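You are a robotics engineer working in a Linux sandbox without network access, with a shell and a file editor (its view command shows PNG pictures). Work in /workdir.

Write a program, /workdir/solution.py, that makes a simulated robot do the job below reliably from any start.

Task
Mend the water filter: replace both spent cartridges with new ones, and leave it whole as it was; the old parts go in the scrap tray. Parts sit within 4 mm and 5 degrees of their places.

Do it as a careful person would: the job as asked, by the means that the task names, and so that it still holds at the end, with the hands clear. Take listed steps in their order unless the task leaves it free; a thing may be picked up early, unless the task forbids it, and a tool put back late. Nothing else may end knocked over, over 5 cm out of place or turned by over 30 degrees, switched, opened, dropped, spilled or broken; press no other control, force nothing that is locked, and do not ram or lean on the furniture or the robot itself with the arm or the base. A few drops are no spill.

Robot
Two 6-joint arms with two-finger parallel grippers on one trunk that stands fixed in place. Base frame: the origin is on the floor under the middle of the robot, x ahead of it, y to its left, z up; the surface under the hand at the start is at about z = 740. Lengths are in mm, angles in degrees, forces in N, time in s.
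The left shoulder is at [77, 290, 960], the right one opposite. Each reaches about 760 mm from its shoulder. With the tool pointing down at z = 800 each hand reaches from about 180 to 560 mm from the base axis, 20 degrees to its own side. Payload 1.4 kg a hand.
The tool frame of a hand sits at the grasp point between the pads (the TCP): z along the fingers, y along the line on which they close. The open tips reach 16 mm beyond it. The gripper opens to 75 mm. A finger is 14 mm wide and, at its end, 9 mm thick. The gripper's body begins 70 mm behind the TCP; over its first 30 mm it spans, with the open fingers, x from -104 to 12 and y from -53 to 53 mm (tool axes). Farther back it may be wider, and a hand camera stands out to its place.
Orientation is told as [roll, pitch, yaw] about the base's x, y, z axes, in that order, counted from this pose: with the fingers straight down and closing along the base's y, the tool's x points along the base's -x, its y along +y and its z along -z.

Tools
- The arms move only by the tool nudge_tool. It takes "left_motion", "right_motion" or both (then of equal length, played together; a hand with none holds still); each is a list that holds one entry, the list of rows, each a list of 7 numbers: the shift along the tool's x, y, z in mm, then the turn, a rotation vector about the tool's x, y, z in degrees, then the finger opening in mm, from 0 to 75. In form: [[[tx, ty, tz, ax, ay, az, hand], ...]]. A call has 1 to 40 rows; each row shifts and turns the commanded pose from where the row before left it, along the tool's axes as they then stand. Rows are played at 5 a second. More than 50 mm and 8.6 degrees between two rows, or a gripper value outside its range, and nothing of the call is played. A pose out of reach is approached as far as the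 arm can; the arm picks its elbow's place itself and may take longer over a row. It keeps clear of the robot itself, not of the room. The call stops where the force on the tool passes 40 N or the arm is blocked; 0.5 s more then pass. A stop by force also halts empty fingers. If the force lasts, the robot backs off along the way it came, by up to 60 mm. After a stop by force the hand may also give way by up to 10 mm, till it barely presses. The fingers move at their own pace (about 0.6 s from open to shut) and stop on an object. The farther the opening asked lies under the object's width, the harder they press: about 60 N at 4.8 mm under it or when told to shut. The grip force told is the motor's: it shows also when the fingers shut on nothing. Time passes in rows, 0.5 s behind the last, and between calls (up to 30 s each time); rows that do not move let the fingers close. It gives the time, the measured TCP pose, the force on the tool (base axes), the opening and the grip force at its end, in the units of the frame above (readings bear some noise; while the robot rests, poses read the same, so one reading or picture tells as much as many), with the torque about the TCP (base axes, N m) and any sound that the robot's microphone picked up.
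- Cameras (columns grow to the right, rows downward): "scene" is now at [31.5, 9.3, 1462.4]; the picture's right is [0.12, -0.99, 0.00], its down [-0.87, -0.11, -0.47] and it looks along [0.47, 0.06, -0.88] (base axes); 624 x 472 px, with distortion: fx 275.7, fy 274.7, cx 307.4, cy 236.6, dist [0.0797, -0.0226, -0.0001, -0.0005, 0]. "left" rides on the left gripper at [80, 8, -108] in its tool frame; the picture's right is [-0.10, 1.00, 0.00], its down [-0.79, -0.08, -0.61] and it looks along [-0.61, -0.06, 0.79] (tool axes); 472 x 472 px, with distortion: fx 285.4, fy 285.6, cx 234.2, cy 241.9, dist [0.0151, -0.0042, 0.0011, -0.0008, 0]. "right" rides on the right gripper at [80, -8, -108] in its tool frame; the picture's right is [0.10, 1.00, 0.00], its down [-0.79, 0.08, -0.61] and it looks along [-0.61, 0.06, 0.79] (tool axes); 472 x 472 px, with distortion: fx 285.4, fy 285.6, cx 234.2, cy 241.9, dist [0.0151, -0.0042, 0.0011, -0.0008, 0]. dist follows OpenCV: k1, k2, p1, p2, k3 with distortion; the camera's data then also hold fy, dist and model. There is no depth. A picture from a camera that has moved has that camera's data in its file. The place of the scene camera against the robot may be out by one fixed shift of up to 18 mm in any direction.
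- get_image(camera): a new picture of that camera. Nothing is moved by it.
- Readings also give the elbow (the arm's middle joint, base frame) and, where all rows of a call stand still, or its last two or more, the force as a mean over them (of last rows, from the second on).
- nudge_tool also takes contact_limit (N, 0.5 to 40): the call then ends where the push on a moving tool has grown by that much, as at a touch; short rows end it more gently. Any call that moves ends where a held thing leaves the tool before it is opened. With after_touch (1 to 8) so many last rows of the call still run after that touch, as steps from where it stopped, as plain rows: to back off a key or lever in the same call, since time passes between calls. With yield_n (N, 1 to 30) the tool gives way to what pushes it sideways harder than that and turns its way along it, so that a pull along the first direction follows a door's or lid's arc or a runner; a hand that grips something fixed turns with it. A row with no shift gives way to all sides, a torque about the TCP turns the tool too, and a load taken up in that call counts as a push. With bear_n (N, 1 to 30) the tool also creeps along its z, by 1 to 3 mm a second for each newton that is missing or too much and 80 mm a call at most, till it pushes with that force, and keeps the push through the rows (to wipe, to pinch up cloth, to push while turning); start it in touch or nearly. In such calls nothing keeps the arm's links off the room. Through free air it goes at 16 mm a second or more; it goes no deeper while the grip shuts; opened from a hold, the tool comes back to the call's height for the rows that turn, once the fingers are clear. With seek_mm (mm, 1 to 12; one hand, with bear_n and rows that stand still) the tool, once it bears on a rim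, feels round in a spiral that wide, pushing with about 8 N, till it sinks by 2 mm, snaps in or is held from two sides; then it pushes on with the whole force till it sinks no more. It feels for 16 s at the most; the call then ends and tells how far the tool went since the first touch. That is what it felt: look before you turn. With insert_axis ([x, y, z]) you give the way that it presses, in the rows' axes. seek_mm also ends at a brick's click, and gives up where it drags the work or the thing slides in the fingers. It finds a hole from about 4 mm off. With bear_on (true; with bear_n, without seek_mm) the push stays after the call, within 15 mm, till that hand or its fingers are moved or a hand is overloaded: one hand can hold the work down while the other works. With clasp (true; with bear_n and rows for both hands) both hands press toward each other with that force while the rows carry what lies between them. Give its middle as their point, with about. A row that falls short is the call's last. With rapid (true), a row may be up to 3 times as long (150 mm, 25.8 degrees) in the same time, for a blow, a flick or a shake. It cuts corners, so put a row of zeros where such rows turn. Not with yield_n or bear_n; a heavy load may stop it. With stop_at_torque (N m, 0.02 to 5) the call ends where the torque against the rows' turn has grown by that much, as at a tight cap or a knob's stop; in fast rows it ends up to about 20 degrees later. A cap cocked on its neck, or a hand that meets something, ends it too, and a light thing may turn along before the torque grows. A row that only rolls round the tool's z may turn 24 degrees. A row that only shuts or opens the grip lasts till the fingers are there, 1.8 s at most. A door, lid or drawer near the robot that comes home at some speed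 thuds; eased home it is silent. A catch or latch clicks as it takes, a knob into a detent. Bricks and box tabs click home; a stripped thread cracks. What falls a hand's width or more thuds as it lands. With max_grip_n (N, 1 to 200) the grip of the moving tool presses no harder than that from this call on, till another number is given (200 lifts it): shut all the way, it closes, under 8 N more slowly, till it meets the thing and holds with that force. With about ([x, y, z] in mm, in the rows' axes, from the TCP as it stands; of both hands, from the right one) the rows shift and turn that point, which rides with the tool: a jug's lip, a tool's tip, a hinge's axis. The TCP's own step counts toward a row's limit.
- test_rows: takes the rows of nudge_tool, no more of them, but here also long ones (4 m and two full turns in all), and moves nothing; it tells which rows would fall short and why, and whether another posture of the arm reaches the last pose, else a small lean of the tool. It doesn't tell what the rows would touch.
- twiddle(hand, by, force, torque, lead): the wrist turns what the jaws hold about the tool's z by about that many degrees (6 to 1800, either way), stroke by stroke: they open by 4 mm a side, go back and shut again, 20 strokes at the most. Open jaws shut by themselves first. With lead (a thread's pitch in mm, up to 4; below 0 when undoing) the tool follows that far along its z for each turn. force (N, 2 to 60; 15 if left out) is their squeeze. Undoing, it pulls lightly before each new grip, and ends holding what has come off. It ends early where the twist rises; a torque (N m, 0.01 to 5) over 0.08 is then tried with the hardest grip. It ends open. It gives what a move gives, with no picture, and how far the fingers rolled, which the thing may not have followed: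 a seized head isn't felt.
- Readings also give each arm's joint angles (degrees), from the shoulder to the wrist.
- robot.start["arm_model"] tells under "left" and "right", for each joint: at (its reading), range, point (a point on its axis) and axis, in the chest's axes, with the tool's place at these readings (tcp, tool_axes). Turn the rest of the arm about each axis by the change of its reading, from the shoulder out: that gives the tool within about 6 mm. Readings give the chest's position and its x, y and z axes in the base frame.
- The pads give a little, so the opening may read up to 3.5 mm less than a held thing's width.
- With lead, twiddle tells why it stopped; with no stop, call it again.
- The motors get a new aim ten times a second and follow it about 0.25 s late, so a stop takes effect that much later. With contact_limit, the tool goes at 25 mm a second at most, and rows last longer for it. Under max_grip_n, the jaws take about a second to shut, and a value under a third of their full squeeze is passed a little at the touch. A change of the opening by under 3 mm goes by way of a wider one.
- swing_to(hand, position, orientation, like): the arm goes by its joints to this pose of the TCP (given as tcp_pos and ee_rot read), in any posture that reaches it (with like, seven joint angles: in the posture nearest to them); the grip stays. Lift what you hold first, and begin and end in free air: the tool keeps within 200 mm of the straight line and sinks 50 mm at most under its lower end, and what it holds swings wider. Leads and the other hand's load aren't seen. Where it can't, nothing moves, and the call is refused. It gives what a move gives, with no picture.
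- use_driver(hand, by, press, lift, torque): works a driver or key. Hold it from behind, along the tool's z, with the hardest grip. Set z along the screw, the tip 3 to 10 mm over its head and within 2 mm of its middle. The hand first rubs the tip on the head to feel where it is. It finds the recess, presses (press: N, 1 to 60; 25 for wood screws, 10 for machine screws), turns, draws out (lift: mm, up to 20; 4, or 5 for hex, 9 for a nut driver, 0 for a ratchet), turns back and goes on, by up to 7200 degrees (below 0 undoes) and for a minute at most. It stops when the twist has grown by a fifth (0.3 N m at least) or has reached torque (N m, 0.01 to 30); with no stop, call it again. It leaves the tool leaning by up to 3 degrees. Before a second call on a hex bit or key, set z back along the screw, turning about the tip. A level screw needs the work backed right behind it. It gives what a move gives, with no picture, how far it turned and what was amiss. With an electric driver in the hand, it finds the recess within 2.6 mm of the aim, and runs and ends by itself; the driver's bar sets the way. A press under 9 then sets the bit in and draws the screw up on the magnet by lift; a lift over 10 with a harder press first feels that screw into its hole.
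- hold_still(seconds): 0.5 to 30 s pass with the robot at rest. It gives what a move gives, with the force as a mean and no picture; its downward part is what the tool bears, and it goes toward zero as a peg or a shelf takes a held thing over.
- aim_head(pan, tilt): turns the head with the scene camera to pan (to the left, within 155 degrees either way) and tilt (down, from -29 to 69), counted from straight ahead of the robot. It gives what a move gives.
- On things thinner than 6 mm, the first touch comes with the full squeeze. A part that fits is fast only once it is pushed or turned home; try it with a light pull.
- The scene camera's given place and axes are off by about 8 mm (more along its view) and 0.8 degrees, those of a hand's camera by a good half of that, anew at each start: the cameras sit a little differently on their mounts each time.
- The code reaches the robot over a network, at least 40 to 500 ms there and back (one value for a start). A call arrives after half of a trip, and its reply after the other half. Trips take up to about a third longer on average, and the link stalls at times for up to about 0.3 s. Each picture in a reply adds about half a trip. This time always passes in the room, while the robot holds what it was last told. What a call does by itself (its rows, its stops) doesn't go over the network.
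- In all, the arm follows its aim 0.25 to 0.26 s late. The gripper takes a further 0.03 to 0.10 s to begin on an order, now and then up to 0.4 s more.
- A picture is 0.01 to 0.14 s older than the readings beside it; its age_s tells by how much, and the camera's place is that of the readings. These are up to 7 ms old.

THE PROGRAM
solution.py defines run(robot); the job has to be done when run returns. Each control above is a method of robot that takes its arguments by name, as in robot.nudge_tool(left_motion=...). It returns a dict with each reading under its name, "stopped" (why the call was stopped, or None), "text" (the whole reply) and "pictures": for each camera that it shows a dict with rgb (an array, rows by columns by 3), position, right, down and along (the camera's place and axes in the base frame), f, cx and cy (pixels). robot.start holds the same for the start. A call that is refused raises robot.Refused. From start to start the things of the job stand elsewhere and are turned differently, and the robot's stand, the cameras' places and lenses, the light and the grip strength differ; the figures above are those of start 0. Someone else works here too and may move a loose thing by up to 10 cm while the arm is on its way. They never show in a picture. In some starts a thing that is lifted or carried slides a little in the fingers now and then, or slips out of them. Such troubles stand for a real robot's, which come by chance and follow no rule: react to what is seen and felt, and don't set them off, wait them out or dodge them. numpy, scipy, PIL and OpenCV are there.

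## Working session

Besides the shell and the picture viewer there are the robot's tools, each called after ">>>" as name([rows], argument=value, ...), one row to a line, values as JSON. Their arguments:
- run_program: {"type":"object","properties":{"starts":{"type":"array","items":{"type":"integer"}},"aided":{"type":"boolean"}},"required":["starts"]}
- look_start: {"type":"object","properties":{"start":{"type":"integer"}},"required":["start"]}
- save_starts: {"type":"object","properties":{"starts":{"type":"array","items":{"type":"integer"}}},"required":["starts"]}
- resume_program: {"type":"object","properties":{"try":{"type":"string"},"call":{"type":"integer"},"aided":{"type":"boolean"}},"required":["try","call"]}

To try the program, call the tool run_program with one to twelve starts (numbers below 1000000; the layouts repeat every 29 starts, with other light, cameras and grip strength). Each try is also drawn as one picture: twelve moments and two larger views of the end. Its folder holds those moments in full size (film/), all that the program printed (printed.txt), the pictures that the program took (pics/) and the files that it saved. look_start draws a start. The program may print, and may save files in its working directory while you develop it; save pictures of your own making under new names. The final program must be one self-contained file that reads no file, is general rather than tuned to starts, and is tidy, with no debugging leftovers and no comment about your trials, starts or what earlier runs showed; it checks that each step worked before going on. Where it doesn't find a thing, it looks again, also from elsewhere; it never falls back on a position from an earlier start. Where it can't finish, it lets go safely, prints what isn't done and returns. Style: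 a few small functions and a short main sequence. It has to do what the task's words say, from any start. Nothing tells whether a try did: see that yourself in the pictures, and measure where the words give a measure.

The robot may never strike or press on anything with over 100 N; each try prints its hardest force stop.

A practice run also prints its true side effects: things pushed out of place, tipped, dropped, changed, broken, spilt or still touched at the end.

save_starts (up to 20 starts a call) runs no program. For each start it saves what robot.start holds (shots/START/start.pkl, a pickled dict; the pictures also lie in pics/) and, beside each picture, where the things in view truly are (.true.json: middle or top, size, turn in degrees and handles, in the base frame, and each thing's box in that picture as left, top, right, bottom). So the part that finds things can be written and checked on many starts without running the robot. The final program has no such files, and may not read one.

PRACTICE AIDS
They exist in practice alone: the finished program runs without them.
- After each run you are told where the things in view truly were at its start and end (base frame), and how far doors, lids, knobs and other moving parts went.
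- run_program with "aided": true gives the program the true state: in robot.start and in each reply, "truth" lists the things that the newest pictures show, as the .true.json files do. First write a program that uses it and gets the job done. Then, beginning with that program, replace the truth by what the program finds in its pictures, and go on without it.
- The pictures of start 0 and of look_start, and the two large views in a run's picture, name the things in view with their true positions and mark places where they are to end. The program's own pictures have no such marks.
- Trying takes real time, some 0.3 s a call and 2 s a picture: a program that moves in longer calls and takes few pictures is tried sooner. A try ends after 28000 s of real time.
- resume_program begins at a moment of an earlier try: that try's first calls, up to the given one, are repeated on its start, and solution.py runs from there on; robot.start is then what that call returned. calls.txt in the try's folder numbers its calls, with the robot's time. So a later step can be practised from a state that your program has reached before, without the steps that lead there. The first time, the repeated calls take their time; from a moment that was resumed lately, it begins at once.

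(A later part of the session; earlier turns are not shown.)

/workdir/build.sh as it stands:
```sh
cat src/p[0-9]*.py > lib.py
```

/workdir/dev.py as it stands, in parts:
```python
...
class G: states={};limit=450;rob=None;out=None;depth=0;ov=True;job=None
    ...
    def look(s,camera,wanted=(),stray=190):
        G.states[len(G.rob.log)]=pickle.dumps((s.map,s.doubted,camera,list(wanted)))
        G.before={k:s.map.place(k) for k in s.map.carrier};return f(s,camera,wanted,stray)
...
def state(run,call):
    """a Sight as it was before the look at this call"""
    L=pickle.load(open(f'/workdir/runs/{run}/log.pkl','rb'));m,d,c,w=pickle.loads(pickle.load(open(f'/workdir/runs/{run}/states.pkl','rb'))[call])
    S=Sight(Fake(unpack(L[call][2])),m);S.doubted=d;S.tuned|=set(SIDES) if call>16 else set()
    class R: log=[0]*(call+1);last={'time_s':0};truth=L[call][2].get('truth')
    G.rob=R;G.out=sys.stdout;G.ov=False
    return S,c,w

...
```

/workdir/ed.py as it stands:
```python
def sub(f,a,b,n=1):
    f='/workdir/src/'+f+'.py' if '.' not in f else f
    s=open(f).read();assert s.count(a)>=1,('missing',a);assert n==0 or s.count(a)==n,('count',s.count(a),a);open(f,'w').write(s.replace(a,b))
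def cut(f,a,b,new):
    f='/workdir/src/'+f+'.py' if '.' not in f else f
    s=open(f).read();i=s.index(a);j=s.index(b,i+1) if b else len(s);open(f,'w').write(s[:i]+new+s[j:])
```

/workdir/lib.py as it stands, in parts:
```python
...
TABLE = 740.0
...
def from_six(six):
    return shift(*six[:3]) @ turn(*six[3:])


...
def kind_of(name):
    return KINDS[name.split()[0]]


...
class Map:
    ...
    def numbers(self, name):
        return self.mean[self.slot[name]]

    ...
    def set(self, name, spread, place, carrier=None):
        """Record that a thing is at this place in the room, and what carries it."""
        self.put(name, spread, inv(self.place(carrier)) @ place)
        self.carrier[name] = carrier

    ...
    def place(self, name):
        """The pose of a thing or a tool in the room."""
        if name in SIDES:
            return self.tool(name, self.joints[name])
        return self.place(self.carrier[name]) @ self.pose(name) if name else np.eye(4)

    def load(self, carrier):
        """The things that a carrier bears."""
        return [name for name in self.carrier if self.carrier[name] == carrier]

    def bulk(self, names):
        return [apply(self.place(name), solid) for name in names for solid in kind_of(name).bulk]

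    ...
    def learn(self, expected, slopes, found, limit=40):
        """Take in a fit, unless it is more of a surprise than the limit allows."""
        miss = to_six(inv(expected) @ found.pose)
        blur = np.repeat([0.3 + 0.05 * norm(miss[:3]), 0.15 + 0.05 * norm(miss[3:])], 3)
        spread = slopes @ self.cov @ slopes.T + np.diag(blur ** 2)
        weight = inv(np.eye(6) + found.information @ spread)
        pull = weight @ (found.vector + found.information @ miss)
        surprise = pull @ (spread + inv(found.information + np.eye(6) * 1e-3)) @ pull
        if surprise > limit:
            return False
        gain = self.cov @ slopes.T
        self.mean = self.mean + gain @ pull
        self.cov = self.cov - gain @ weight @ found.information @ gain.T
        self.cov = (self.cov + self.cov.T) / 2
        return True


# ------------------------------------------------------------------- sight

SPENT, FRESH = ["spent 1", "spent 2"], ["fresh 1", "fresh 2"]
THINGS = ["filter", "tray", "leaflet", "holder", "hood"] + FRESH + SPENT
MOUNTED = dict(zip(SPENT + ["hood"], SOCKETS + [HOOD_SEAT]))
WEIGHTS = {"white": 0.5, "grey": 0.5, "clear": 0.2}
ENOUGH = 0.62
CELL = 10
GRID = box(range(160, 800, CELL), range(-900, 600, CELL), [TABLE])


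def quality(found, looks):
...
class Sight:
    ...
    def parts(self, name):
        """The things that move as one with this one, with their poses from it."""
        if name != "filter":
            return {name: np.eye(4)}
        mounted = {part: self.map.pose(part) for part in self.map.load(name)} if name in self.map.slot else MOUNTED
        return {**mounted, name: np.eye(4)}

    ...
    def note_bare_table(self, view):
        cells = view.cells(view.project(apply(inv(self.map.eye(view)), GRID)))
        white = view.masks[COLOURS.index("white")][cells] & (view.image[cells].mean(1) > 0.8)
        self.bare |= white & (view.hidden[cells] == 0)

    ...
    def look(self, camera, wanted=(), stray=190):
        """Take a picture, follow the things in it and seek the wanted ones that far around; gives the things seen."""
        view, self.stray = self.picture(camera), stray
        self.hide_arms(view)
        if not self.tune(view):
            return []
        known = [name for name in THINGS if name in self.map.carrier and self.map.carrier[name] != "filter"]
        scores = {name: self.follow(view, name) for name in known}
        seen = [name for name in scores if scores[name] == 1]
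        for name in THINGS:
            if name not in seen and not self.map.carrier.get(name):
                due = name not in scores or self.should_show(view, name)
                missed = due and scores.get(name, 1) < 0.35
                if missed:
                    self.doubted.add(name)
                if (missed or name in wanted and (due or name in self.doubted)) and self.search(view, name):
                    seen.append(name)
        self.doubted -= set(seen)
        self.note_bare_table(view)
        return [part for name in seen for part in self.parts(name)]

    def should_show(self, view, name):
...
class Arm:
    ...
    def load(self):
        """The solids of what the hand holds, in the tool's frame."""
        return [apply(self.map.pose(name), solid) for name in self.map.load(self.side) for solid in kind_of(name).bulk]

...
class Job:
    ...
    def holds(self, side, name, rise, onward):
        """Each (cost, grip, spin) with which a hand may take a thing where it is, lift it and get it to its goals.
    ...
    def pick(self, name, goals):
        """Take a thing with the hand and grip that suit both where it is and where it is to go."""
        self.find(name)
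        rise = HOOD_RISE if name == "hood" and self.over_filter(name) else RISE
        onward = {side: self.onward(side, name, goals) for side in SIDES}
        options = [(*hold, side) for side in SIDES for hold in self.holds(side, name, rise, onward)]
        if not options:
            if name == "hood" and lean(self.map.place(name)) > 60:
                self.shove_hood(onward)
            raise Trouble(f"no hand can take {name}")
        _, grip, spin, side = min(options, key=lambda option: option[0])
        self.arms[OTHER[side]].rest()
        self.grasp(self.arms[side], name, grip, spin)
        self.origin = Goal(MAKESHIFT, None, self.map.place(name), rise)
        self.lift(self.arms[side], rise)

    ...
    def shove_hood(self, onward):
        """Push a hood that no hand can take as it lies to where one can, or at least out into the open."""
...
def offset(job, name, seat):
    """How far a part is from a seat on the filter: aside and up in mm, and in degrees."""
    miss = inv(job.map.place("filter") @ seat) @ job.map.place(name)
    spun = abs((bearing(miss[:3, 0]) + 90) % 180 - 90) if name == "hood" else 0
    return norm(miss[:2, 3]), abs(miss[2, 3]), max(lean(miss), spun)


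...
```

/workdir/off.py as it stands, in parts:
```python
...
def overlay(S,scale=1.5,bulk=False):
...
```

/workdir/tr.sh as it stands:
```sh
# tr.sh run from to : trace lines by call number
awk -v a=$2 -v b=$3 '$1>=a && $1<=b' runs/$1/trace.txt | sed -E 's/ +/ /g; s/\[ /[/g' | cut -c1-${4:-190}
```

```bash
cd /workdir && sh tr.sh 039_start178 20 270 170 | grep -E 'grasp|release|=look.*(fir\(|ERR f)|push|mount' | head -60
```

```text
 43 124 =push 3 z883.4 F[-5 2 1] w59.1
 44 126 =push 0 z884.4 F[4 -2 0] w59.1
 44 126 release hood at [559.1 -519.4 739. ] lean 0
 47 131 grasp right spent 1 (525,19,854 t70 h-17) grip (-1,0,-16 t70 h0)
 66 176 =look right fir(1,3,0|0) sp1(-3,0,-2|0)[in hand [-0.5 0.1 -14.7] l3] let ERR spent1(-6,-1,-2|-0)
 80 214 =push 3 z806.0 F[-7 -1 1] w42.7
 81 216 =push 0 z809.4 F[-4 0 0] w42.7
 81 216 release spent 1 at [513.7 -229.1 818.9] lean 49
 86 234 grasp right spent 2 (526,96,854 t55 h29) grip (-1,0,-16 t55 h0)
109 288 =look left fir sp2[in hand [-9.7 0.3 -11.3] l54] hod try ERR filter(0,0,-1|-3)
114 298 =look left fir sp2(1,0,1|0)[in hand [-9.5 0.2 -12.3] l50] try ERR filter(0,0,-1|-3)
116 307 =push 3 z813.7 F[-10 -4 0] w42.3
117 308 =push 0 z815.0 F[-8 -2 -1] w42.2
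117 308 release spent 2 at [511.8 -149.9 815.8] lean 49
121 313 =look left fir hod try ERR filter(0,0,-1|-3) hood(-0,-3,0|3)
122 324 grasp left fresh 1 (415,269,826 t35 h-30) grip (-2,0,-15 t35 h0)
163 412 =push 5 z863.8 F[-2 1 2] w42.8
164 414 =push 9 z862.4 F[3 -1 5] w42.8
165 415 =push 13 z854.6 F[4 -3 8] w42.7
166 417 =push 17 z848.8 F[3 -2 13] w42.7
167 419 =push 0 z853.5 F[3 -1 -1] w42.7
167 419 release fresh 1 at [521. 21.2 869.3] lean 1
171 424 mount fresh 1 [array([0.9, 0.2, 0.5]), array([73.3, 0.2, 0.5])]
172 432 grasp left fresh 2 (403,192,824 t35 h0) grip (-2,0,-15 t35 h0)
208 507 =push 5 z864.5 F[-1 1 4] w43.0
209 509 =push 9 z860.2 F[4 0 8] w43.0
210 511 =push 13 z857.8 F[2 0 11] w43.0
211 513 =push 17 z853.0 F[2 0 16] w43.0
212 515 =push 0 z856.9 F[2 0 3] w43.0
212 515 release fresh 2 at [519.6 93.9 868.9] lean 1
216 520 mount fresh 2 [array([0.2, 0.1, 0.2])]
217 528 grasp right hood (554,-518,878 t60 h-28) grip (-0,-6,138 t60 h90)
257 613 =push 4 z905.4 F[-5 -7 -2] w59.1
258 615 =push 0 z905.1 F[6 6 1] w59.1
258 615 release hood at [519.2 58. 768.2] lean 0
262 621 mount hood [array([1.5, 1.5, 2.1])]
```

```bash
cd /workdir && cat > mv.py <<'E'
"""when did things truly move: mv.py run name"""
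import pickle,sys,numpy as np
L=pickle.load(open(f'runs/{sys.argv[1]}/log.pkl','rb'));last=None
for k,(n,kw,r) in enumerate(L):
    t=[t for t in r.get('truth') or [] if t['name']==sys.argv[2]]
    if t:
        v=(t[0]['centre'],t[0]['yaw'],t[0]['tilt'])
        if v!=last: print(k,n,v)
        last=v
E
python3 mv.py 039_start178 'water filter'; sh tr.sh 039_start178 86 110 170
```

```text
0 start ([515.0, 37.0, 828.0], -92.0, 0)
101 nudge_tool ([513.0, 36.0, 828.0], -90.0, 0)
102 nudge_tool ([512.0, 36.0, 828.0], -90.0, 0)
 86 234 =travel (250,420,1040 t10 h30) l miss [-0.8 2.7 1.6] [-0.5 -0.2 0.1] F[0 0 0] w74.8
 86 234 grasp right spent 2 (526,96,854 t55 h29) grip (-1,0,-16 t55 h0)
 87 236 =jaws 62 F[0 1 0] w61.8
 88 241 =travel (468,65,900 t55 h29) r miss [-0.1 0.9 -5. ] [-0.5 -0.1 0.2] F[0 1 -1] w61.8
 89 243 =move (468,65,900 t55 h29) r miss [0.9 1.6 0.7] [-0.4 0. 0.1] F[4 3 1] w61.8
 89 243 =settle r miss [0.9 1.6 0.7] [-0.4 0. 0.1] F[4 3 1] w61.8
 90 243 =look right fir let ERR 
 91 246 =move (500,82,874 t55 h28) r miss [0.9 -0.8 0.8] [-0. 0.1 0.2] F[0 2 1] w61.8
 91 246 =settle r miss [0.9 -0.8 0.8] [-0. 0.1 0.2] F[0 2 1] w61.8
 92 246 =look right fir let ERR 
 93 250 =move (526,96,854 t55 h27) r miss [-1.2 0.7 1.6] [-0.5 -0. -0.1] F[-2 -2 0] w61.8
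 99 262 =settle r miss [-0.3 -0.2 -1.8] [-0.1 0.2 -0. ] F[0 1 -1] w61.8
100 264 =jaws 0 F[0 0 0] w42.1
101 266 =move (526,95,877 t55 h27) r miss [-1.3 0.5 -21.3] [-0.3 1.4 -0.2] F[2 1 -8] w42.1
102 269 !! None pop 
102 269 =move (526,95,907 t55 h27) r miss [0.2 1.5 2.6] [-0.3 -0.1 0.1] F[0 0 -1] w42.1
103 269 =look right sp2[in hand [-2.5 0.3 -17.1] l1] let hor ERR spent2(-3,-2,-3|0)
104 278 =travel (491,-152,861 t4 h2) r miss [1.8 0.8 4. ] [-0.4 0.1 0.3] F[-2 -1 -2] w42.3
105 284 =travel (375,-38,931 t40 h-47) l miss [-4.5 -1.5 -2.1] [0.6 0.5 -0. ] F[-1 1 0] w74.8
106 286 =move (491,-152,861 t4 h2) r miss [6. 1.6 1.2] [-0.3 -1.2 0.1] F[8 2 0] w42.3
107 288 =settle r miss [0.1 -0.5 1.9] [-0. 0.1 0.2] F[3 1 0] w42.4
108 288 =look right sp1 sp2(2,1,-11|3)[in hand [-9.9 0.1 -11.2] l53] try let ERR 
109 288 =look left fir sp2[in hand [-9.7 0.3 -11.3] l54] hod try ERR filter(0,0,-1|-3)
110 294 =move (491,-151,830 t8 h1) r miss [4. 0.5 1.3] [-0.4 -1. 0.3] F[6 2 0] w42.2
```

```bash
cd /workdir && grep -H TROUBLE runs/02[0-6]*/trace.txt runs/03[2389]*/trace.txt | sed -E 's/runs\/([0-9]+)_start([0-9]+)\/trace.txt: *[0-9]+ +[0-9]+ +TROUBLE/\1:\2/' | awk '{k=$0; sub(/^[^ ]+ /,"",k); c[k]++; w[k]=w[k]" "$1} END{for(k in c) print c[k],k,":",w[k]}' | sort -rn | cut -c1-330; ls runs | cut -d_ -f1 | uniq -c | tail -22 | tr '\n' ' '
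```

```text
20 the right arm was stopped :  020:43 020:43 020:45 020:48 020:49 021:55 021:55 024:74 025:55 026:104 032:125 032:128 033:133 033:135 033:135 038:146 039:171 039:172 039:172 039:176
14 no hand can take hood :  020:45 020:45 020:45 020:45 020:45 033:133 033:133 033:133 033:133 033:133 033:133 033:133 033:133 033:133
9 no hand can take spent 2 :  033:135 033:135 033:135 033:135 033:135 033:135 033:135 033:135 033:135
8 not found: spent 1 :  038:146 038:146 038:146 038:146 038:146 038:146 038:146 038:146
6 hood cannot be brought to its place :  021:37 021:37 021:37 021:37 021:37 021:37
5 filter is not where it was :  021:36 032:123 033:139 038:145 038:145
4 the left arm was stopped :  025:89 033:138 039:175 039:176
1 tray is not where it was :  021:51
1 the right arm finds no free way :  021:37
1 spent 2 does not come up :  038:167
1 spent 1 is not where it was :  033:135
1 fresh 2 is not where it was :  032:118
      8 018      10 019      12 020      12 021       2 022      12 023      12 024      12 025      12 026      12 027       1 028       1 029       1 030       1 031      12 032      12 033       1 034       1 035       1 036       4 037      12 038      12 039 
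```

```bash
cd /workdir && cat jump.py | head -30; python3 jump.py 032 033 038 039 2>&1 | tail -30 | cut -c1-200; grep -B6 -A6 'TROUBLE' runs/033_start139/trace.txt | sed -E 's/ +/ /g' | cut -c1-170
```

```text
import pickle,sys,glob,numpy as np,os
for d in sorted(sum([glob.glob('runs/%s*'%a) for a in sys.argv[1:]],[])):
    if not os.path.exists(d+'/log.pkl'): continue
    L=pickle.load(open(d+'/log.pkl','rb'));seen={};
    for i,(n,k,r) in enumerate(L):
        if 'truth' not in r or n not in('get_image','start'): continue
        for t in r['truth']:
            if 'centre' not in t or t['name'] in('spent cartridge','door lever'): continue
            c=np.array(t['centre']);rest=t['foot_top_z'][0]<=740.5
            if not rest: continue
            S=seen.setdefault(t['name'],[])
            if not any(np.linalg.norm(c-s)<12 for s in S):
                S.append(c)
                if len(S)>(2 if 'fresh' in t['name'] else 1): print(d[5:],i,t['name'],[s.tolist() for s in S],t['tilt'])
032_start118 157 fresh cartridge [[527.0, 249.0, 794.0], [487.0, 276.0, 762.0], [522.0, 250.0, 762.0]] 90
032_start128 219 filter hood [[524.0, -560.0, 809.0], [548.0, -535.0, 809.0]] 0
033_start133 209 filter hood [[325.0, -583.0, 770.0], [233.0, -678.0, 770.0]] 90
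033_start139 275 filter hood [[500.0, -560.0, 809.0], [536.0, -518.0, 809.0]] 0
038_start145 300 filter hood [[401.0, -561.0, 809.0], [321.0, -679.0, 809.0]] 0
039_start175 186 fresh cartridge [[422.0, 289.0, 794.0], [565.0, 150.0, 762.0], [572.0, 168.0, 762.0]] 90
039_start176 294 filter hood [[443.0, -596.0, 809.0], [436.0, -610.0, 809.0]] 0
249 495 =travel (425,89,1036 t50 h-1) r miss [ 2.6 -0.1 1.7] [ 0. -0.2 0.8] F[ 0 0 -2] w59.2
250 500 =travel (381,219,916 t55 h-70) l miss [-1.1 1.6 -3.3] [ 0.1 0.5 -0.4] F[ 0 -1 0] w56.5
251 501 =move (425,89,1036 t50 h-1) r miss [2.4 0. 1.9] [ 0. -0.2 0.8] F[ 0 -1 -3] w59.2
251 501 =settle r miss [2.4 0. 1.9] [ 0. -0.2 0.8] F[ 0 -1 -3] w59.2
252 501 =look right hod[in hand [ -0.4 -4.1 141.5] l1] let ERR 
253 501 =look left let ERR 
253 501 TROUBLE filter is not where it was
253 501 recover 
254 505 =jaws 0 F[-2 -2 -5] w59.2
254 505 put_on_hood 
255 515 =travel (250,-420,1040 t10 h-30) r miss [1.3 0.7 5.6] [-0.1 -1.7 0.3] F[-2 2 -3] w59.2
256 518 =travel (326,147,993 t25 h-30) l miss [ 0.6 -0.1 3.8] [ 0.4 -0.9 0.3] F[-2 0 -1] w56.5
257 518 =look left fir try let hor DOUBT {'spent 2'} ERR fresh2(-3,3,-2|-4)
```

```bash
cd /workdir && python3 jump.py 018 019 020 021 023 024 025 026 2>&1 | cut -c1-160; sh tr.sh 032_start118 120 160 150 | grep -v -E '=settle|=move|=jaws|=push'; python3 mv.py 032_start118 'cartridge holder'
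```

```text
018_start1 148 fresh cartridge [[422.0, 289.0, 794.0], [565.0, 150.0, 762.0], [399.0, 234.0, 762.0]] 90
Traceback (most recent call last):
  File "/workdir/jump.py", line 9, in <module>
    c=np.array(t['centre']);rest=t['foot_top_z'][0]<=740.5
                                 ~^^^^^^^^^^^^^^
KeyError: 'foot_top_z'
127 292 =look left fr1(-1,1,1|1)[in hand [-1.8 0.2 -17.4] l0] fr2 DOUBT {'holder'} ERR 
128 297 =travel (384,-35,907 t34 h-68) l miss [0.1 -0.4 2.6] [-0.1 -0.3 -0.3] F[-2 0 -2] w42.6
129 302 =travel (275,-126,988 t40 h39) r miss [1.7 -2.1 5.2] [0.4 -0.5 0.2] F[0 -1 1] w55.9
131 304 =look left fir try let fr1[in hand [-1.5 0.3 -17.7] l1] DOUBT {'holder'} ERR tray(-2,-4,-0|-0)
132 304 =look right fir let fr1(0,-2,-1|0)[in hand [-2. 0.4 -17.3] l1] fr2 DOUBT {'holder'} ERR 
134 307 =look left fir try let fr1(1,2,-0|0)[in hand [-1.6 0.4 -17.8] l0] DOUBT {'holder'} ERR tray(-2,-4,-0|-0)
135 307 =look right fir let fr1[in hand [-1.9 0.4 -17.8] l0] fr2 DOUBT {'holder'} ERR 
140 315 =look left fir try let fr1[in hand [-1.4 0.5 -17.8] l0] DOUBT {'holder'} ERR 
141 315 =look right fir let hor fr1[in hand [-1.7 0.5 -17.6] l0] ERR 
147 327 !! None snap 
148 329 release fresh 1 at [384.6 -37.7 868.7] lean 1
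151 332 =look left try let fr1 ERR 
152 332 =look right let fr1 ERR 
152 332 mount fresh 1 [array([1.9, 0.7, 0.8]), array([74.9, 0.7, 0.8])]
152 332 install 
152 332 pick fresh 2
153 340 =travel (250,-420,1040 t10 h-30) r miss [4.1 0. 0.5] [-0.2 0.4 0. ] F[0 1 -1] w55.9
153 340 grasp left fresh 2 (482,268,764 t20 h35) grip (-3,0,-53 t110 h0)
155 347 =travel (459,253,840 t20 h35) l miss [-2.2 -1.5 0.7] [-0.1 0.4 0.2] F[-2 1 0] w61.7
157 348 =look left hor DOUBT {'fresh 2'} ERR 
157 348 TROUBLE fresh 2 is not where it was
157 348 recover 
157 348 install 
158 352 =travel (456,296,915 t25 h-1) l miss [0.2 -3.2 1. ] [0.1 -0.6 -0.6] F[-2 1 -1] w61.7
159 352 =look left let fr2(35,-27,1|5) ERR fresh2(-1,0,2|3)
159 352 pick fresh 2
159 352 grasp left fresh 2 (514,245,767 t32 h25) grip (-2,0,-54 t125 h0)
0 start ([401.0, 203.0, 751.0], -88.0, 0)
```

>>> run_program(starts=[182,183,184,185,186,187,188,189,190,191,192,193], aided=true)

```text
start 182: the program ran to its end; ended at 536 s after 266 calls; force stops 0; side effects: none; picture: runs/040_start182/film.png
truly, at the start (base frame, mm): water filter middle [442.0, 86.0, 828.0], turned -97.0 degrees; filter hood middle [450.0, 107.0, 839.0], turned -97.0 degrees; fresh cartridge middle [431.0, 300.0, 794.0], turned -91.0 degrees; fresh cartridge middle [543.0, -17.0, 794.0], turned 180.0 degrees; spent cartridge middle [454.0, 143.0, 825.0], turned -97.0 degrees; spent cartridge middle [445.0, 70.0, 825.0], turned -97.0 degrees; filter scrap top [485.0, -140.0, 744.0], turned -90.0 degrees; scrap tray middle [485.0, -140.0, 755.0], turned -90.0 degrees; cartridge holder middle [520.0, 300.0, 751.0], turned -90.0 degrees
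truly, at the end (base frame, mm): water filter middle [442.0, 86.0, 828.0], turned -97.0 degrees; filter hood middle [450.0, 107.0, 839.0], turned -98.0 degrees; fresh cartridge middle [445.0, 70.0, 825.0], turned -172.0 degrees; fresh cartridge middle [453.0, 143.0, 825.0], turned -126.0 degrees; spent cartridge middle [534.0, -128.0, 766.0], turned 180.0 degrees; spent cartridge middle [436.0, -125.0, 766.0], turned -1.0 degrees; filter scrap top [485.0, -138.0, 744.0], turned -91.0 degrees; cartridge holder middle [520.0, 300.0, 751.0], turned -90.0 degrees

calls 267 t 535.6 cpu 91

start 183: the program ran to its end; ended at 500 s after 257 calls; force stops 0; side effects: none; picture: runs/040_start183/film.png
truly, at the start (base frame, mm): water filter middle [447.0, -36.0, 828.0], turned -87.0 degrees; filter hood middle [450.0, -14.0, 839.0], turned -87.0 degrees; fresh cartridge middle [385.0, 252.0, 794.0], turned 60.0 degrees; fresh cartridge middle [382.0, 172.0, 794.0], turned 141.0 degrees; spent cartridge middle [448.0, 23.0, 825.0], turned -87.0 degrees; spent cartridge middle [452.0, -51.0, 825.0], turned -87.0 degrees; filter scrap top [435.0, -240.0, 744.0], turned -90.0 degrees; cartridge holder middle [470.0, 200.0, 751.0], turned -90.0 degrees; scrap tray middle [435.0, -240.0, 755.0], turned -90.0 degrees; filter leaflet middle [649.0, 31.0, 873.0], turned -88.0 degrees
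truly, at the end (base frame, mm): water filter middle [447.0, -36.0, 828.0], turned -87.0 degrees; filter hood middle [450.0, -13.0, 839.0], turned -87.0 degrees; fresh cartridge middle [452.0, -51.0, 825.0], turned 48.0 degrees; fresh cartridge middle [448.0, 23.0, 825.0], turned 144.0 degrees; spent cartridge middle [487.0, -244.0, 766.0], turned -180.0 degrees; spent cartridge middle [385.0, -226.0, 766.0], turned -1.0 degrees; filter scrap top [435.0, -239.0, 744.0], turned -90.0 degrees; scrap tray middle [435.0, -239.0, 755.0], turned -90.0 degrees; cartridge holder middle [470.0, 200.0, 751.0], turned -90.0 degrees

calls 258 t 499.5 cpu 87

start 184: the program ran to its end; ended at 463 s after 239 calls; force stops 0; side effects: none; picture: runs/040_start184/film.png
truly, at the start (base frame, mm): water filter middle [392.0, -17.0, 828.0], turned -67.0 degrees; filter hood middle [388.0, 4.0, 839.0], turned -67.0 degrees; fresh cartridge middle [319.0, 254.0, 794.0], turned 171.0 degrees; fresh cartridge middle [302.0, 154.0, 794.0], turned 13.0 degrees; spent cartridge middle [373.0, 38.0, 825.0], turned -67.0 degrees; spent cartridge middle [402.0, -30.0, 825.0], turned -67.0 degrees; filter scrap top [385.0, -240.0, 744.0], turned -90.0 degrees; cartridge holder middle [420.0, 200.0, 751.0], turned -90.0 degrees; scrap tray middle [385.0, -240.0, 755.0], turned -90.0 degrees; filter leaflet middle [601.0, -17.0, 873.0], turned -90.0 degrees
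truly, at the end (base frame, mm): water filter middle [392.0, -17.0, 828.0], turned -67.0 degrees; filter hood middle [388.0, 4.0, 839.0], turned -66.0 degrees; fresh cartridge middle [402.0, -30.0, 825.0], turned 45.0 degrees; fresh cartridge middle [373.0, 38.0, 825.0], turned -38.0 degrees; spent cartridge middle [358.0, -241.0, 766.0], turned -1.0 degrees; spent cartridge middle [430.0, -228.0, 766.0], turned 179.0 degrees; filter scrap top [385.0, -240.0, 744.0], turned -90.0 degrees; scrap tray middle [385.0, -240.0, 755.0], turned -90.0 degrees; cartridge holder middle [420.0, 200.0, 751.0], turned -90.0 degrees

calls 240 t 462.7 cpu 85

start 185: the program ran to its end; ended at 510 s after 246 calls; force stops 0; side effects: none; picture: runs/040_start185/film.png
truly, at the start (base frame, mm): water filter middle [479.0, -77.0, 828.0], turned -87.0 degrees; filter hood middle [483.0, -55.0, 839.0], turned -87.0 degrees; fresh cartridge middle [399.0, 75.0, 794.0], turned 133.0 degrees; fresh cartridge middle [368.0, 200.0, 794.0], turned 77.0 degrees; spent cartridge middle [481.0, -18.0, 825.0], turned -87.0 degrees; spent cartridge middle [485.0, -92.0, 825.0], turned -87.0 degrees; filter scrap top [435.0, -290.0, 744.0], turned -90.0 degrees; scrap tray middle [435.0, -290.0, 755.0], turned -90.0 degrees; cartridge holder middle [470.0, 150.0, 751.0], turned -90.0 degrees; filter leaflet middle [655.0, -170.0, 873.0], turned -89.0 degrees
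truly, at the end (base frame, mm): water filter middle [479.0, -77.0, 828.0], turned -87.0 degrees; filter hood middle [482.0, -54.0, 839.0], turned -87.0 degrees; fresh cartridge middle [481.0, -19.0, 825.0], turned 121.0 degrees; fresh cartridge middle [485.0, -93.0, 826.0], turned 5.0 degrees; spent cartridge middle [486.0, -286.0, 766.0], turned 178.0 degrees; spent cartridge middle [390.0, -274.0, 766.0], turned -1.0 degrees; filter scrap top [435.0, -287.0, 744.0], turned -91.0 degrees; scrap tray middle [435.0, -287.0, 755.0], turned -91.0 degrees

calls 247 t 510.3 cpu 83

start 186: the program ran to its end; ended at 564 s after 268 calls; force stops 0; side effects: none; picture: runs/040_start186/film.png
truly, at the start (base frame, mm): water filter middle [459.0, 19.0, 828.0], turned -90.0 degrees; filter hood middle [463.0, 41.0, 839.0], turned -90.0 degrees; fresh cartridge middle [428.0, 205.0, 794.0], turned 35.0 degrees; fresh cartridge middle [566.0, -13.0, 794.0], turned -37.0 degrees; spent cartridge middle [463.0, 78.0, 825.0], turned -90.0 degrees; spent cartridge middle [464.0, 4.0, 825.0], turned -90.0 degrees; filter scrap top [485.0, -190.0, 744.0], turned -90.0 degrees; scrap tray middle [485.0, -190.0, 755.0], turned -90.0 degrees; cartridge holder middle [520.0, 250.0, 751.0], turned -90.0 degrees; filter leaflet middle [714.0, 32.0, 873.0], turned -88.0 degrees
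truly, at the end (base frame, mm): water filter middle [459.0, 19.0, 828.0], turned -90.0 degrees; filter hood middle [463.0, 42.0, 839.0], turned -91.0 degrees; fresh cartridge middle [463.0, 4.0, 825.0], turned -10.0 degrees; fresh cartridge middle [462.0, 78.0, 825.0], turned 15.0 degrees; spent cartridge middle [539.0, -181.0, 766.0], turned 180.0 degrees; spent cartridge middle [428.0, -176.0, 766.0], turned 178.0 degrees; filter scrap top [485.0, -189.0, 744.0], turned -91.0 degrees; cartridge holder middle [520.0, 250.0, 751.0], turned -90.0 degrees; scrap tray middle [485.0, -189.0, 755.0], turned -91.0 degrees

calls 269 t 564.3 cpu 94

start 187: the program ran to its end; ended at 476 s after 241 calls; force stops 0; side effects: none; picture: runs/040_start187/film.png
truly, at the start (base frame, mm): water filter middle [432.0, -50.0, 828.0], turned -86.0 degrees; filter hood middle [436.0, -28.0, 839.0], turned -86.0 degrees; fresh cartridge middle [385.0, 206.0, 794.0], turned -62.0 degrees; fresh cartridge middle [393.0, 109.0, 794.0], turned 9.0 degrees; spent cartridge middle [433.0, 9.0, 825.0], turned -86.0 degrees; spent cartridge middle [438.0, -65.0, 825.0], turned -86.0 degrees; filter scrap top [435.0, -290.0, 744.0], turned -90.0 degrees; cartridge holder middle [470.0, 150.0, 751.0], turned -90.0 degrees; scrap tray middle [435.0, -290.0, 755.0], turned -90.0 degrees; filter leaflet middle [668.0, -86.0, 873.0], turned -90.0 degrees
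truly, at the end (base frame, mm): water filter middle [432.0, -50.0, 828.0], turned -86.0 degrees; filter hood middle [436.0, -27.0, 839.0], turned -87.0 degrees; fresh cartridge middle [437.0, -65.0, 825.0], turned -58.0 degrees; fresh cartridge middle [433.0, 9.0, 825.0], turned -1.0 degrees; spent cartridge middle [485.0, -297.0, 766.0], turned 178.0 degrees; spent cartridge middle [395.0, -277.0, 766.0], turned -1.0 degrees; filter scrap top [435.0, -290.0, 744.0], turned -90.0 degrees; scrap tray middle [435.0, -290.0, 755.0], turned -90.0 degrees; cartridge holder middle [470.0, 150.0, 751.0], turned -90.0 degrees

calls 242 t 475.7 cpu 80

start 188: the program ran to its end; ended at 503 s after 266 calls; force stops 0; side effects: none; picture: runs/040_start188/film.png
truly, at the start (base frame, mm): water filter middle [338.0, -142.0, 828.0], turned -76.0 degrees; filter hood middle [338.0, -120.0, 839.0], turned -76.0 degrees; fresh cartridge middle [459.0, -46.0, 794.0], turned -22.0 degrees; fresh cartridge middle [321.0, 95.0, 794.0], turned 127.0 degrees; spent cartridge middle [328.0, -84.0, 825.0], turned -76.0 degrees; spent cartridge middle [347.0, -156.0, 825.0], turned -76.0 degrees; filter scrap top [385.0, -340.0, 744.0], turned -90.0 degrees; scrap tray middle [385.0, -340.0, 755.0], turned -90.0 degrees; filter leaflet middle [614.0, -115.0, 873.0], turned -90.0 degrees; cartridge holder middle [420.0, 100.0, 751.0], turned -90.0 degrees; door lever middle [742.0, 411.0, 1021.0], turned to -0.0 degrees (shut 0.0, open 40.0)
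truly, at the end (base frame, mm): water filter middle [338.0, -142.0, 828.0], turned -76.0 degrees; filter hood middle [337.0, -119.0, 839.0], turned -76.0 degrees; fresh cartridge middle [328.0, -84.0, 825.0], turned -22.0 degrees; fresh cartridge middle [347.0, -156.0, 825.0], turned 141.0 degrees; spent cartridge middle [432.0, -349.0, 766.0], turned 178.0 degrees; spent cartridge middle [329.0, -327.0, 766.0], turned 179.0 degrees; filter scrap top [385.0, -340.0, 744.0], turned -90.0 degrees; scrap tray middle [385.0, -340.0, 755.0], turned -90.0 degrees
truly, parts that move: door lever turns from 0 (shut) to 40 (open) degrees: -0 at the start, -0 to -0 on the way, -0 at the end

calls 267 t 502.8 cpu 88

start 189: the program ran to its end; ended at 585 s after 256 calls; force stops 0; side effects: none; picture: runs/040_start189/film.png
truly, at the start (base frame, mm): water filter middle [385.0, -124.0, 828.0], turned -87.0 degrees; filter hood middle [388.0, -103.0, 839.0], turned -87.0 degrees; fresh cartridge middle [512.0, -58.0, 794.0], turned -3.0 degrees; fresh cartridge middle [366.0, 54.0, 794.0], turned 32.0 degrees; spent cartridge middle [386.0, -66.0, 825.0], turned -87.0 degrees; spent cartridge middle [390.0, -139.0, 825.0], turned -87.0 degrees; filter scrap top [435.0, -340.0, 744.0], turned -90.0 degrees; scrap tray middle [435.0, -340.0, 755.0], turned -90.0 degrees; cartridge holder middle [470.0, 100.0, 751.0], turned -90.0 degrees; filter leaflet middle [666.0, -100.0, 873.0], turned -90.0 degrees
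truly, at the end (base frame, mm): water filter middle [385.0, -124.0, 828.0], turned -87.0 degrees; filter hood middle [388.0, -101.0, 839.0], turned -86.0 degrees; fresh cartridge middle [390.0, -139.0, 825.0], turned 1.0 degrees; fresh cartridge middle [385.0, -65.0, 825.0], turned 20.0 degrees; spent cartridge middle [483.0, -348.0, 766.0], turned 178.0 degrees; spent cartridge middle [381.0, -326.0, 766.0], turned 179.0 degrees; filter scrap top [435.0, -339.0, 744.0], turned -91.0 degrees; scrap tray middle [435.0, -339.0, 755.0], turned -91.0 degrees

calls 257 t 585.3 cpu 85

start 190: the program ran to its end; ended at 519 s after 246 calls; force stops 0; side effects: none; picture: runs/040_start190/film.png
truly, at the start (base frame, mm): water filter middle [414.0, -6.0, 828.0], turned -89.0 degrees; filter hood middle [418.0, 16.0, 839.0], turned -89.0 degrees; fresh cartridge middle [584.0, 217.0, 794.0], turned 177.0 degrees; fresh cartridge middle [364.0, 166.0, 794.0], turned 162.0 degrees; spent cartridge middle [417.0, 53.0, 825.0], turned -89.0 degrees; spent cartridge middle [419.0, -21.0, 825.0], turned -89.0 degrees; filter scrap top [435.0, -240.0, 744.0], turned -90.0 degrees; scrap tray middle [435.0, -240.0, 755.0], turned -90.0 degrees; filter leaflet middle [651.0, -75.0, 873.0], turned -93.0 degrees; cartridge holder middle [470.0, 200.0, 751.0], turned -90.0 degrees
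truly, at the end (base frame, mm): water filter middle [414.0, -6.0, 828.0], turned -89.0 degrees; filter hood middle [417.0, 17.0, 839.0], turned -90.0 degrees; fresh cartridge middle [416.0, 53.0, 825.0], turned 149.0 degrees; fresh cartridge middle [418.0, -21.0, 825.0], turned 178.0 degrees; spent cartridge middle [486.0, -227.0, 766.0], turned 180.0 degrees; spent cartridge middle [378.0, -227.0, 766.0], turned 180.0 degrees; filter scrap top [435.0, -240.0, 744.0], turned -90.0 degrees; scrap tray middle [435.0, -240.0, 755.0], turned -90.0 degrees; cartridge holder middle [470.0, 200.0, 751.0], turned -90.0 degrees
truly, parts that move: door lever turns from 0 (shut) to 40 (open) degrees: -0 at the start, -0 to -0 on the way, -0 at the end

calls 247 t 518.3 cpu 87

start 191: the program ran to its end; ended at 486 s after 247 calls; force stops 0; side effects: none; picture: runs/040_start191/film.png
truly, at the start (base frame, mm): water filter middle [482.0, -112.0, 828.0], turned -63.0 degrees; filter hood middle [476.0, -90.0, 839.0], turned -63.0 degrees; fresh cartridge middle [427.0, 63.0, 794.0], turned 111.0 degrees; fresh cartridge middle [442.0, 138.0, 794.0], turned 174.0 degrees; spent cartridge middle [460.0, -57.0, 825.0], turned -63.0 degrees; spent cartridge middle [493.0, -124.0, 825.0], turned -63.0 degrees; filter scrap top [485.0, -340.0, 744.0], turned -90.0 degrees; scrap tray middle [485.0, -340.0, 755.0], turned -90.0 degrees; filter leaflet middle [714.0, -99.0, 873.0], turned -91.0 degrees; cartridge holder middle [520.0, 100.0, 751.0], turned -90.0 degrees
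truly, at the end (base frame, mm): water filter middle [482.0, -112.0, 828.0], turned -63.0 degrees; filter hood middle [477.0, -91.0, 839.0], turned -63.0 degrees; fresh cartridge middle [493.0, -124.0, 825.0], turned 48.0 degrees; fresh cartridge middle [460.0, -57.0, 825.0], turned 156.0 degrees; spent cartridge middle [535.0, -339.0, 766.0], turned 0.0 degrees; spent cartridge middle [426.0, -341.0, 766.0], turned -2.0 degrees; filter scrap top [485.0, -340.0, 744.0], turned -90.0 degrees; scrap tray middle [485.0, -340.0, 755.0], turned -90.0 degrees

calls 248 t 485.9 cpu 90

start 192: the program ran to its end; ended at 437 s after 225 calls; force stops 0; side effects: none; picture: runs/040_start192/film.png
truly, at the start (base frame, mm): water filter middle [380.0, -48.0, 828.0], turned -91.0 degrees; filter hood middle [385.0, -27.0, 839.0], turned -91.0 degrees; fresh cartridge middle [399.0, 174.0, 762.0], turned -123.0 degrees; fresh cartridge middle [280.0, -12.0, 794.0], turned 9.0 degrees; spent cartridge middle [386.0, 10.0, 825.0], turned -91.0 degrees; spent cartridge middle [385.0, -64.0, 825.0], turned -91.0 degrees; filter scrap top [335.0, -240.0, 744.0], turned -90.0 degrees; scrap tray middle [335.0, -240.0, 755.0], turned -90.0 degrees; cartridge holder middle [308.0, 179.0, 751.0], turned -98.0 degrees; filter leaflet middle [567.0, -64.0, 873.0], turned -90.0 degrees
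truly, at the end (base frame, mm): water filter middle [380.0, -48.0, 828.0], turned -91.0 degrees; filter hood middle [405.0, -566.0, 809.0], turned -120.0 degrees; fresh cartridge middle [404.0, 176.0, 762.0], turned -125.0 degrees; fresh cartridge middle [384.0, -63.0, 825.0], turned 36.0 degrees; spent cartridge middle [279.0, -226.0, 766.0], turned 179.0 degrees; spent cartridge middle [383.0, -228.0, 766.0], turned 180.0 degrees; filter scrap top [335.0, -239.0, 744.0], turned -90.0 degrees; scrap tray middle [335.0, -239.0, 755.0], turned -90.0 degrees; cartridge holder middle [308.0, 179.0, 751.0], turned -98.0 degrees; door lever middle [692.0, 512.0, 1021.0], turned to -0.0 degrees (shut 0.0, open 40.0)
truly, parts that move: door lever turns from 0 (shut) to 40 (open) degrees: -0 at the start, -0 to -0 on the way, -0 at the end
Gave up: no hand can take fresh 2. Not done: fit the second new cartridge, put the hood back, check the tray.
183 the left arm was stopped; 192 no hand can take fresh 2; 196 no hand can take fresh 2; 200 no hand can take fresh 2; 204 no hand can take fresh 2; 208 no hand can take fresh 2; 212 no hand can take fresh 2; 216 no hand can take fresh 2; 220 no hand can take fresh 2;
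calls 226 t 436.6 cpu 90

start 193: the program ran to its end; ended at 539 s after 252 calls; force stops 0; side effects: none; picture: runs/040_start193/film.png
truly, at the start (base frame, mm): water filter middle [436.0, -8.0, 828.0], turned -111.0 degrees; filter hood middle [448.0, 10.0, 839.0], turned -111.0 degrees; fresh cartridge middle [406.0, 241.0, 794.0], turned -30.0 degrees; fresh cartridge middle [365.0, 164.0, 794.0], turned -57.0 degrees; spent cartridge middle [461.0, 45.0, 825.0], turned -111.0 degrees; spent cartridge middle [435.0, -24.0, 825.0], turned -111.0 degrees; filter scrap top [435.0, -240.0, 744.0], turned -90.0 degrees; scrap tray middle [435.0, -240.0, 755.0], turned -90.0 degrees; cartridge holder middle [470.0, 200.0, 751.0], turned -90.0 degrees; filter leaflet middle [664.0, -15.0, 873.0], turned -90.0 degrees
truly, at the end (base frame, mm): water filter middle [436.0, -8.0, 828.0], turned -111.0 degrees; filter hood middle [447.0, 11.0, 839.0], turned -111.0 degrees; fresh cartridge middle [434.0, -24.0, 825.0], turned -65.0 degrees; fresh cartridge middle [460.0, 45.0, 825.0], turned -33.0 degrees; spent cartridge middle [487.0, -247.0, 766.0], turned -180.0 degrees; spent cartridge middle [388.0, -226.0, 766.0], turned 1.0 degrees; filter scrap top [435.0, -239.0, 744.0], turned -90.0 degrees; scrap tray middle [435.0, -239.0, 755.0], turned -90.0 degrees; cartridge holder middle [470.0, 200.0, 751.0], turned -90.0 degrees

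calls 253 t 538.7 cpu 91
```

```bash
cd /workdir; sh tr.sh 040_start192 166 196 170; python3 -c "
import cv2,numpy as np,glob
f=sorted(glob.glob('runs/040_start192/ov/*.jpg'));print(f[-5:])
a=[cv2.imread(x) for x in f[-3:]]
cv2.imwrite('v/a.png',np.hstack(a))"
```

```text
166 347 =travel (250,-420,1040 t10 h-30) r miss [-0.3 2. -1.2] [-0.3 0.6 -0.3] F[2 0 -1] w56.1
166 347 grasp left fresh 2 (380,184,764 t22 h-15) grip (-3,0,-53 t110 h0)
167 348 =jaws 62 F[0 2 -1] w61.3
168 351 =travel (351,192,838 t22 h-15) l miss [-2.6 1.1 -3.5] [0.2 0.8 0. ] F[-1 1 -1] w61.3
169 352 =move (351,192,838 t22 h-15) l miss [-1.7 1. -2.9] [0.1 0.6 -0.1] F[0 -1 -2] w61.3
169 352 =settle l miss [-1.7 1. -2.9] [0.1 0.6 -0.1] F[0 -1 -2] w61.3
170 352 =look left fir hor fr2 ERR 
171 355 =move (367,188,796 t21 h-14) l miss [-1.2 1.4 0.1] [0.2 0.6 -0. ] F[0 0 0] w61.3
173 358 =settle l miss [0.8 -0.9 1.1] [0.2 0. 0.2] F[1 0 -1] w61.3
174 358 =look left hor fr2 ERR 
175 361 =move (380,184,764 t21 h-14) l miss [-1.4 0. -1.3] [0.3 0.6 0.1] F[0 0 0] w61.3
181 369 =settle l miss [-0.5 -0.4 -0.6] [0.1 0.1 0.1] F[-1 0 -2] w61.3
182 371 =jaws 0 F[0 0 0] w42.3
183 373 !! stopped in row 7 (left hand): the held thing left the tool; the commanded pose is now the measured one None 
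183 373 TROUBLE the left arm was stopped
183 373 recover 
186 376 =jaws 0 F[-1 0 0] w0.0
187 378 =jaws 62 F[0 0 0] w61.9
188 380 =move (378,182,828 t24 h-15) l miss [1.8 -0.1 3.4] [-0. -0.6 0.2] F[-2 2 -1] w61.9
190 382 install 
191 385 =travel (403,162,932 t12 h-22) l miss [0.4 0.5 0.3] [-0.6 -0.1 0.3] F[0 0 0] w61.9
192 385 =look left fir let fr2(-1,3,-13|3) ERR fresh2(2,-4,-13|-5)
192 385 pick fresh 2
192 385 TROUBLE no hand can take fresh 2
192 385 recover 
196 392 install 
196 392 pick fresh 2
196 392 TROUBLE no hand can take fresh 2
196 392 recover 
['runs/040_start192/ov/164.jpg', 'runs/040_start192/ov/165.jpg', 'runs/040_start192/ov/170.jpg', 'runs/040_start192/ov/174.jpg', 'runs/040_start192/ov/192.jpg']
```

View /workdir/v/a.png

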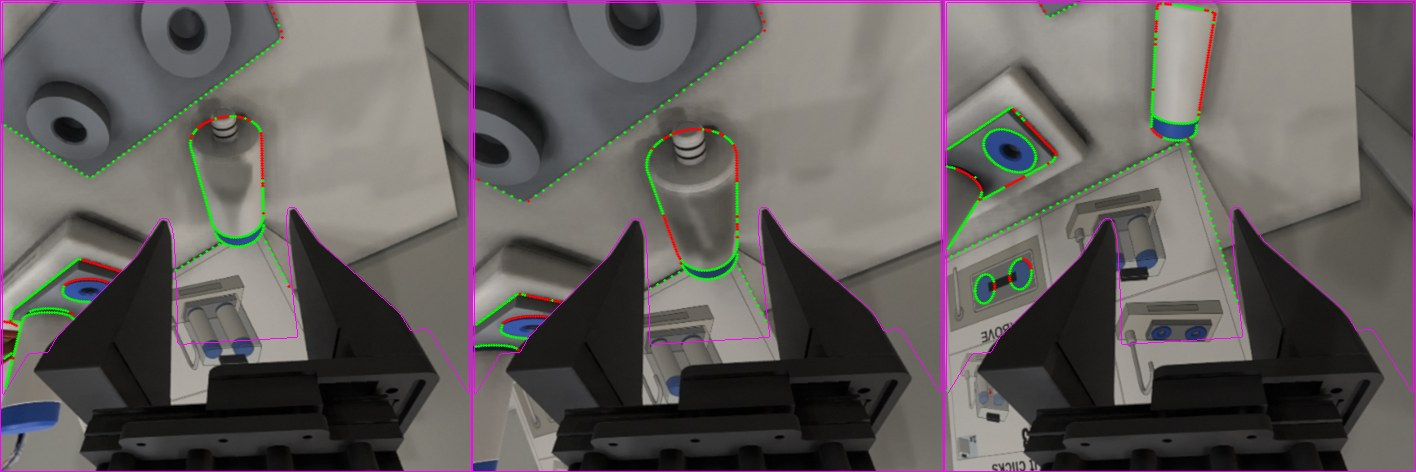

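```bash
cd /workdir && python3 - <<'E'
from ed import *
sub('p4','''        self.cov = (self.cov + self.cov.T) / 2
        return True
''','''        self.cov = (self.cov + self.cov.T) / 2
        return True

    def ground(self, name):
        """Take in that a loose thing does not reach into the table."""
        up, slope = self.first[name][2, :3], np.zeros(len(self.mean))
        for _ in range(4):
            corners = np.vstack(kind_of(name).bulk) @ from_six(self.numbers(name))[:3, :3].T
            corner = min(corners, key=up.dot)
            depth = TABLE - self.place(name)[2, 3] - up @ corner
            if depth > 2:
                slope[self.slot[name]] = np.r_[up, np.radians(np.cross(corner, up))]
                gain = self.cov @ slope / (slope @ self.cov @ slope + 1)
                self.mean, self.cov = self.mean + gain * depth, self.cov - np.outer(gain, slope @ self.cov)
''')
sub('p5','''        self.doubted -= set(seen)
        self.note_bare_table(view)
        return [part for name in seen for part in self.parts(name)]
''','''        for name in self.map.load(None):
            self.map.ground(name)
        self.note_bare_table(view)
        seen = [part for name in seen for part in self.parts(name)]
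        self.doubted -= set(seen)
        return seen
''')
sub('p8','''                self.shove_hood(onward)
            raise''','''                self.shove_hood(onward)
            self.sight.doubted.add(name)
            raise''')
E
sh build.sh; cat > g1.py <<'E'
from dev import *
S,c,w=state('040_start192',192);S.look(c,w);m=S.map
print(np.vstack(m.bulk(['fresh 2']))[:,2].min(), np.sqrt(np.diag(m.cov)[m.slot['fresh 2']]))
cv2.imwrite('v/a.png',overlay(S,1.5))
E
python3 g1.py
```

```text
192    0  =look left fir let fr2(-3,5,1|3) ERR fresh2(0,-1,1|-5)
738.3820991642252 [1.6 2.1 2.5 0.6 1.  3.9]
```

```bash
cd /workdir && cat >> g1.py <<'E'
job=Job.__new__(Job);job.map=m;job.sight=S;job.troubles=1
goals=[Goal(0,'filter',s@spin,RISE) for s in SOCKETS if all(offset(job,p,s)[0]>10 for p in m.load('filter')) for spin in SPINS]
onward={s:job.onward(s,'fresh 2',goals) for s in SIDES}
print([(s,round(h[0],1)) for s in SIDES for h in job.holds(s,'fresh 2',RISE,onward)])
E
python3 g1.py; python3 fin.py 040; cat fuzz2.py f3.sh
```

```text
192    0  =look left fir let fr2(-3,5,1|3) ERR fresh2(0,-1,1|-5)
738.3820991642252 [1.6 2.1 2.5 0.6 1.  3.9]
[('left', np.float64(9.5)), ('left', np.float64(9.2)), ('left', np.float64(18.6)), ('right', np.float64(20.0)), ('right', np.float64(15.8)), ('right', np.float64(17.0)), ('right', np.float64(15.1)), ('right', np.float64(17.1)), ('right', np.float64(15.4)), ('right', np.float64(19.6))]
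040_start182 0.0/1 1.0/1 hood 0.0/-1/0 filter 0/0
040_start183 0.0/0 0.0/0 hood 1.0/0/0 filter 0/0
040_start184 0.0/0 0.0/1 hood 0.0/1/0 filter 0/0
040_start185 1.0/1 1.4/1 hood 1.4/0/0 filter 0/0
040_start186 1.0/0 1.0/1 hood 1.0/-1/0 filter 0/0
040_start187 1.0/1 0.0/1 hood 1.0/-1/0 filter 0/0
040_start188 0.0/0 0.0/0 hood 1.4/0/0 filter 0/0
040_start189 0.0/1 1.4/1 hood 2.0/1/0 filter 0/0
040_start190 1.0/1 1.0/1 hood 1.4/-1/0 filter 0/0
040_start191 0.0/1 0.0/0 hood 1.4/0/0 filter 0/0
040_start192 178.5/90 1.4/0 hood 540.2/-29/0 filter 0/0
040_start193 1.0/1 1.0/1 hood 1.4/0/0 filter 0/0
"""kinematic test: a cartridge that has rolled against something"""
from fuzz import *
import collections
def trial(seed):
    P=layout(seed);g=np.random.default_rng(seed+999);t=P['tray'][:3,3];n='fresh 2';del P[n]
    def G_(p): return min(gap(blk(n,p),blk(b,P[b])) for b in P)
    while 1:
        a=g.uniform(0,360) if g.random()<.5 else g.choice([0,90,180,270])+bearing(P['filter'][:3,0])+g.normal(0,4)
        p=shift(*t+(g.uniform(-105,160),g.uniform(90,480),0))@turn(z=a)@shift(46,0,22)@turn(y=90)
        if G_(p)<1: continue
        d=g.choice([-2,2])
        for k in range(30):
            if G_(p@shift(y=d))<0: break
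            p=p@shift(y=d)
        else: continue
        break
    near=min(P,key=lambda b:gap(blk(n,p),blk(b,P[b])));P[n]=p;sim.true_poses=lambda i:P
    def run(robot):
        job=lib.Job(robot);job.sight.look('scene')
        for a in job.arms.values(): a.rest()
        job.map.set('hood',np.zeros(6),shift(*t+(50,-250,0)))
        for k,s in enumerate(SPENT): job.map.set(s,np.zeros(6),shift(*t+(-40+80*k,46,26))@turn(x=-90))
        job.map.set('fresh 1',np.zeros(6),job.map.place('filter')@SOCKETS[0],'filter')
        job.notes.append('seed %d at %s %s h%.0f:'%(seed,near,apply(p,(0,0,-46))[:2].round(),bearing(p[:3,2])))
        lib.persist(job,lib.install)
    lib.run=run;sim.main(0)
for s in (range(int(A[1]),int(A[2])) if A[0]=='r' else map(int,A)): trial(s)
export OMP_NUM_THREADS=1; (python3 fuzz3.py r $1 $2 > /tmp/a 2>&1 & python3 fuzz3.py r $2 $3 > /tmp/b 2>&1; wait); cat /tmp/a /tmp/b | sed -E 's/^0 [0-9]+s //; s/rows [0-9]+ looks [0-9]+ //; s/ +/ /g; s/\.//g; s/ eye t[0-9]+ h-?[0-9]+//g; s/ho:[rl]w[0-9]+ t[0-9]+ h-?[0-9]+ ->\([-0-9,]+\) t[0-9]+ h-?[0-9]+ l0\|/P/g; s/tray \[[^]]*\] //; s/\[\[[^]]*\] h-?[0-9]+\]/s/g; s/seed //; s/ at .*:/:/; s/ //g' | tr '\n' ' '
```

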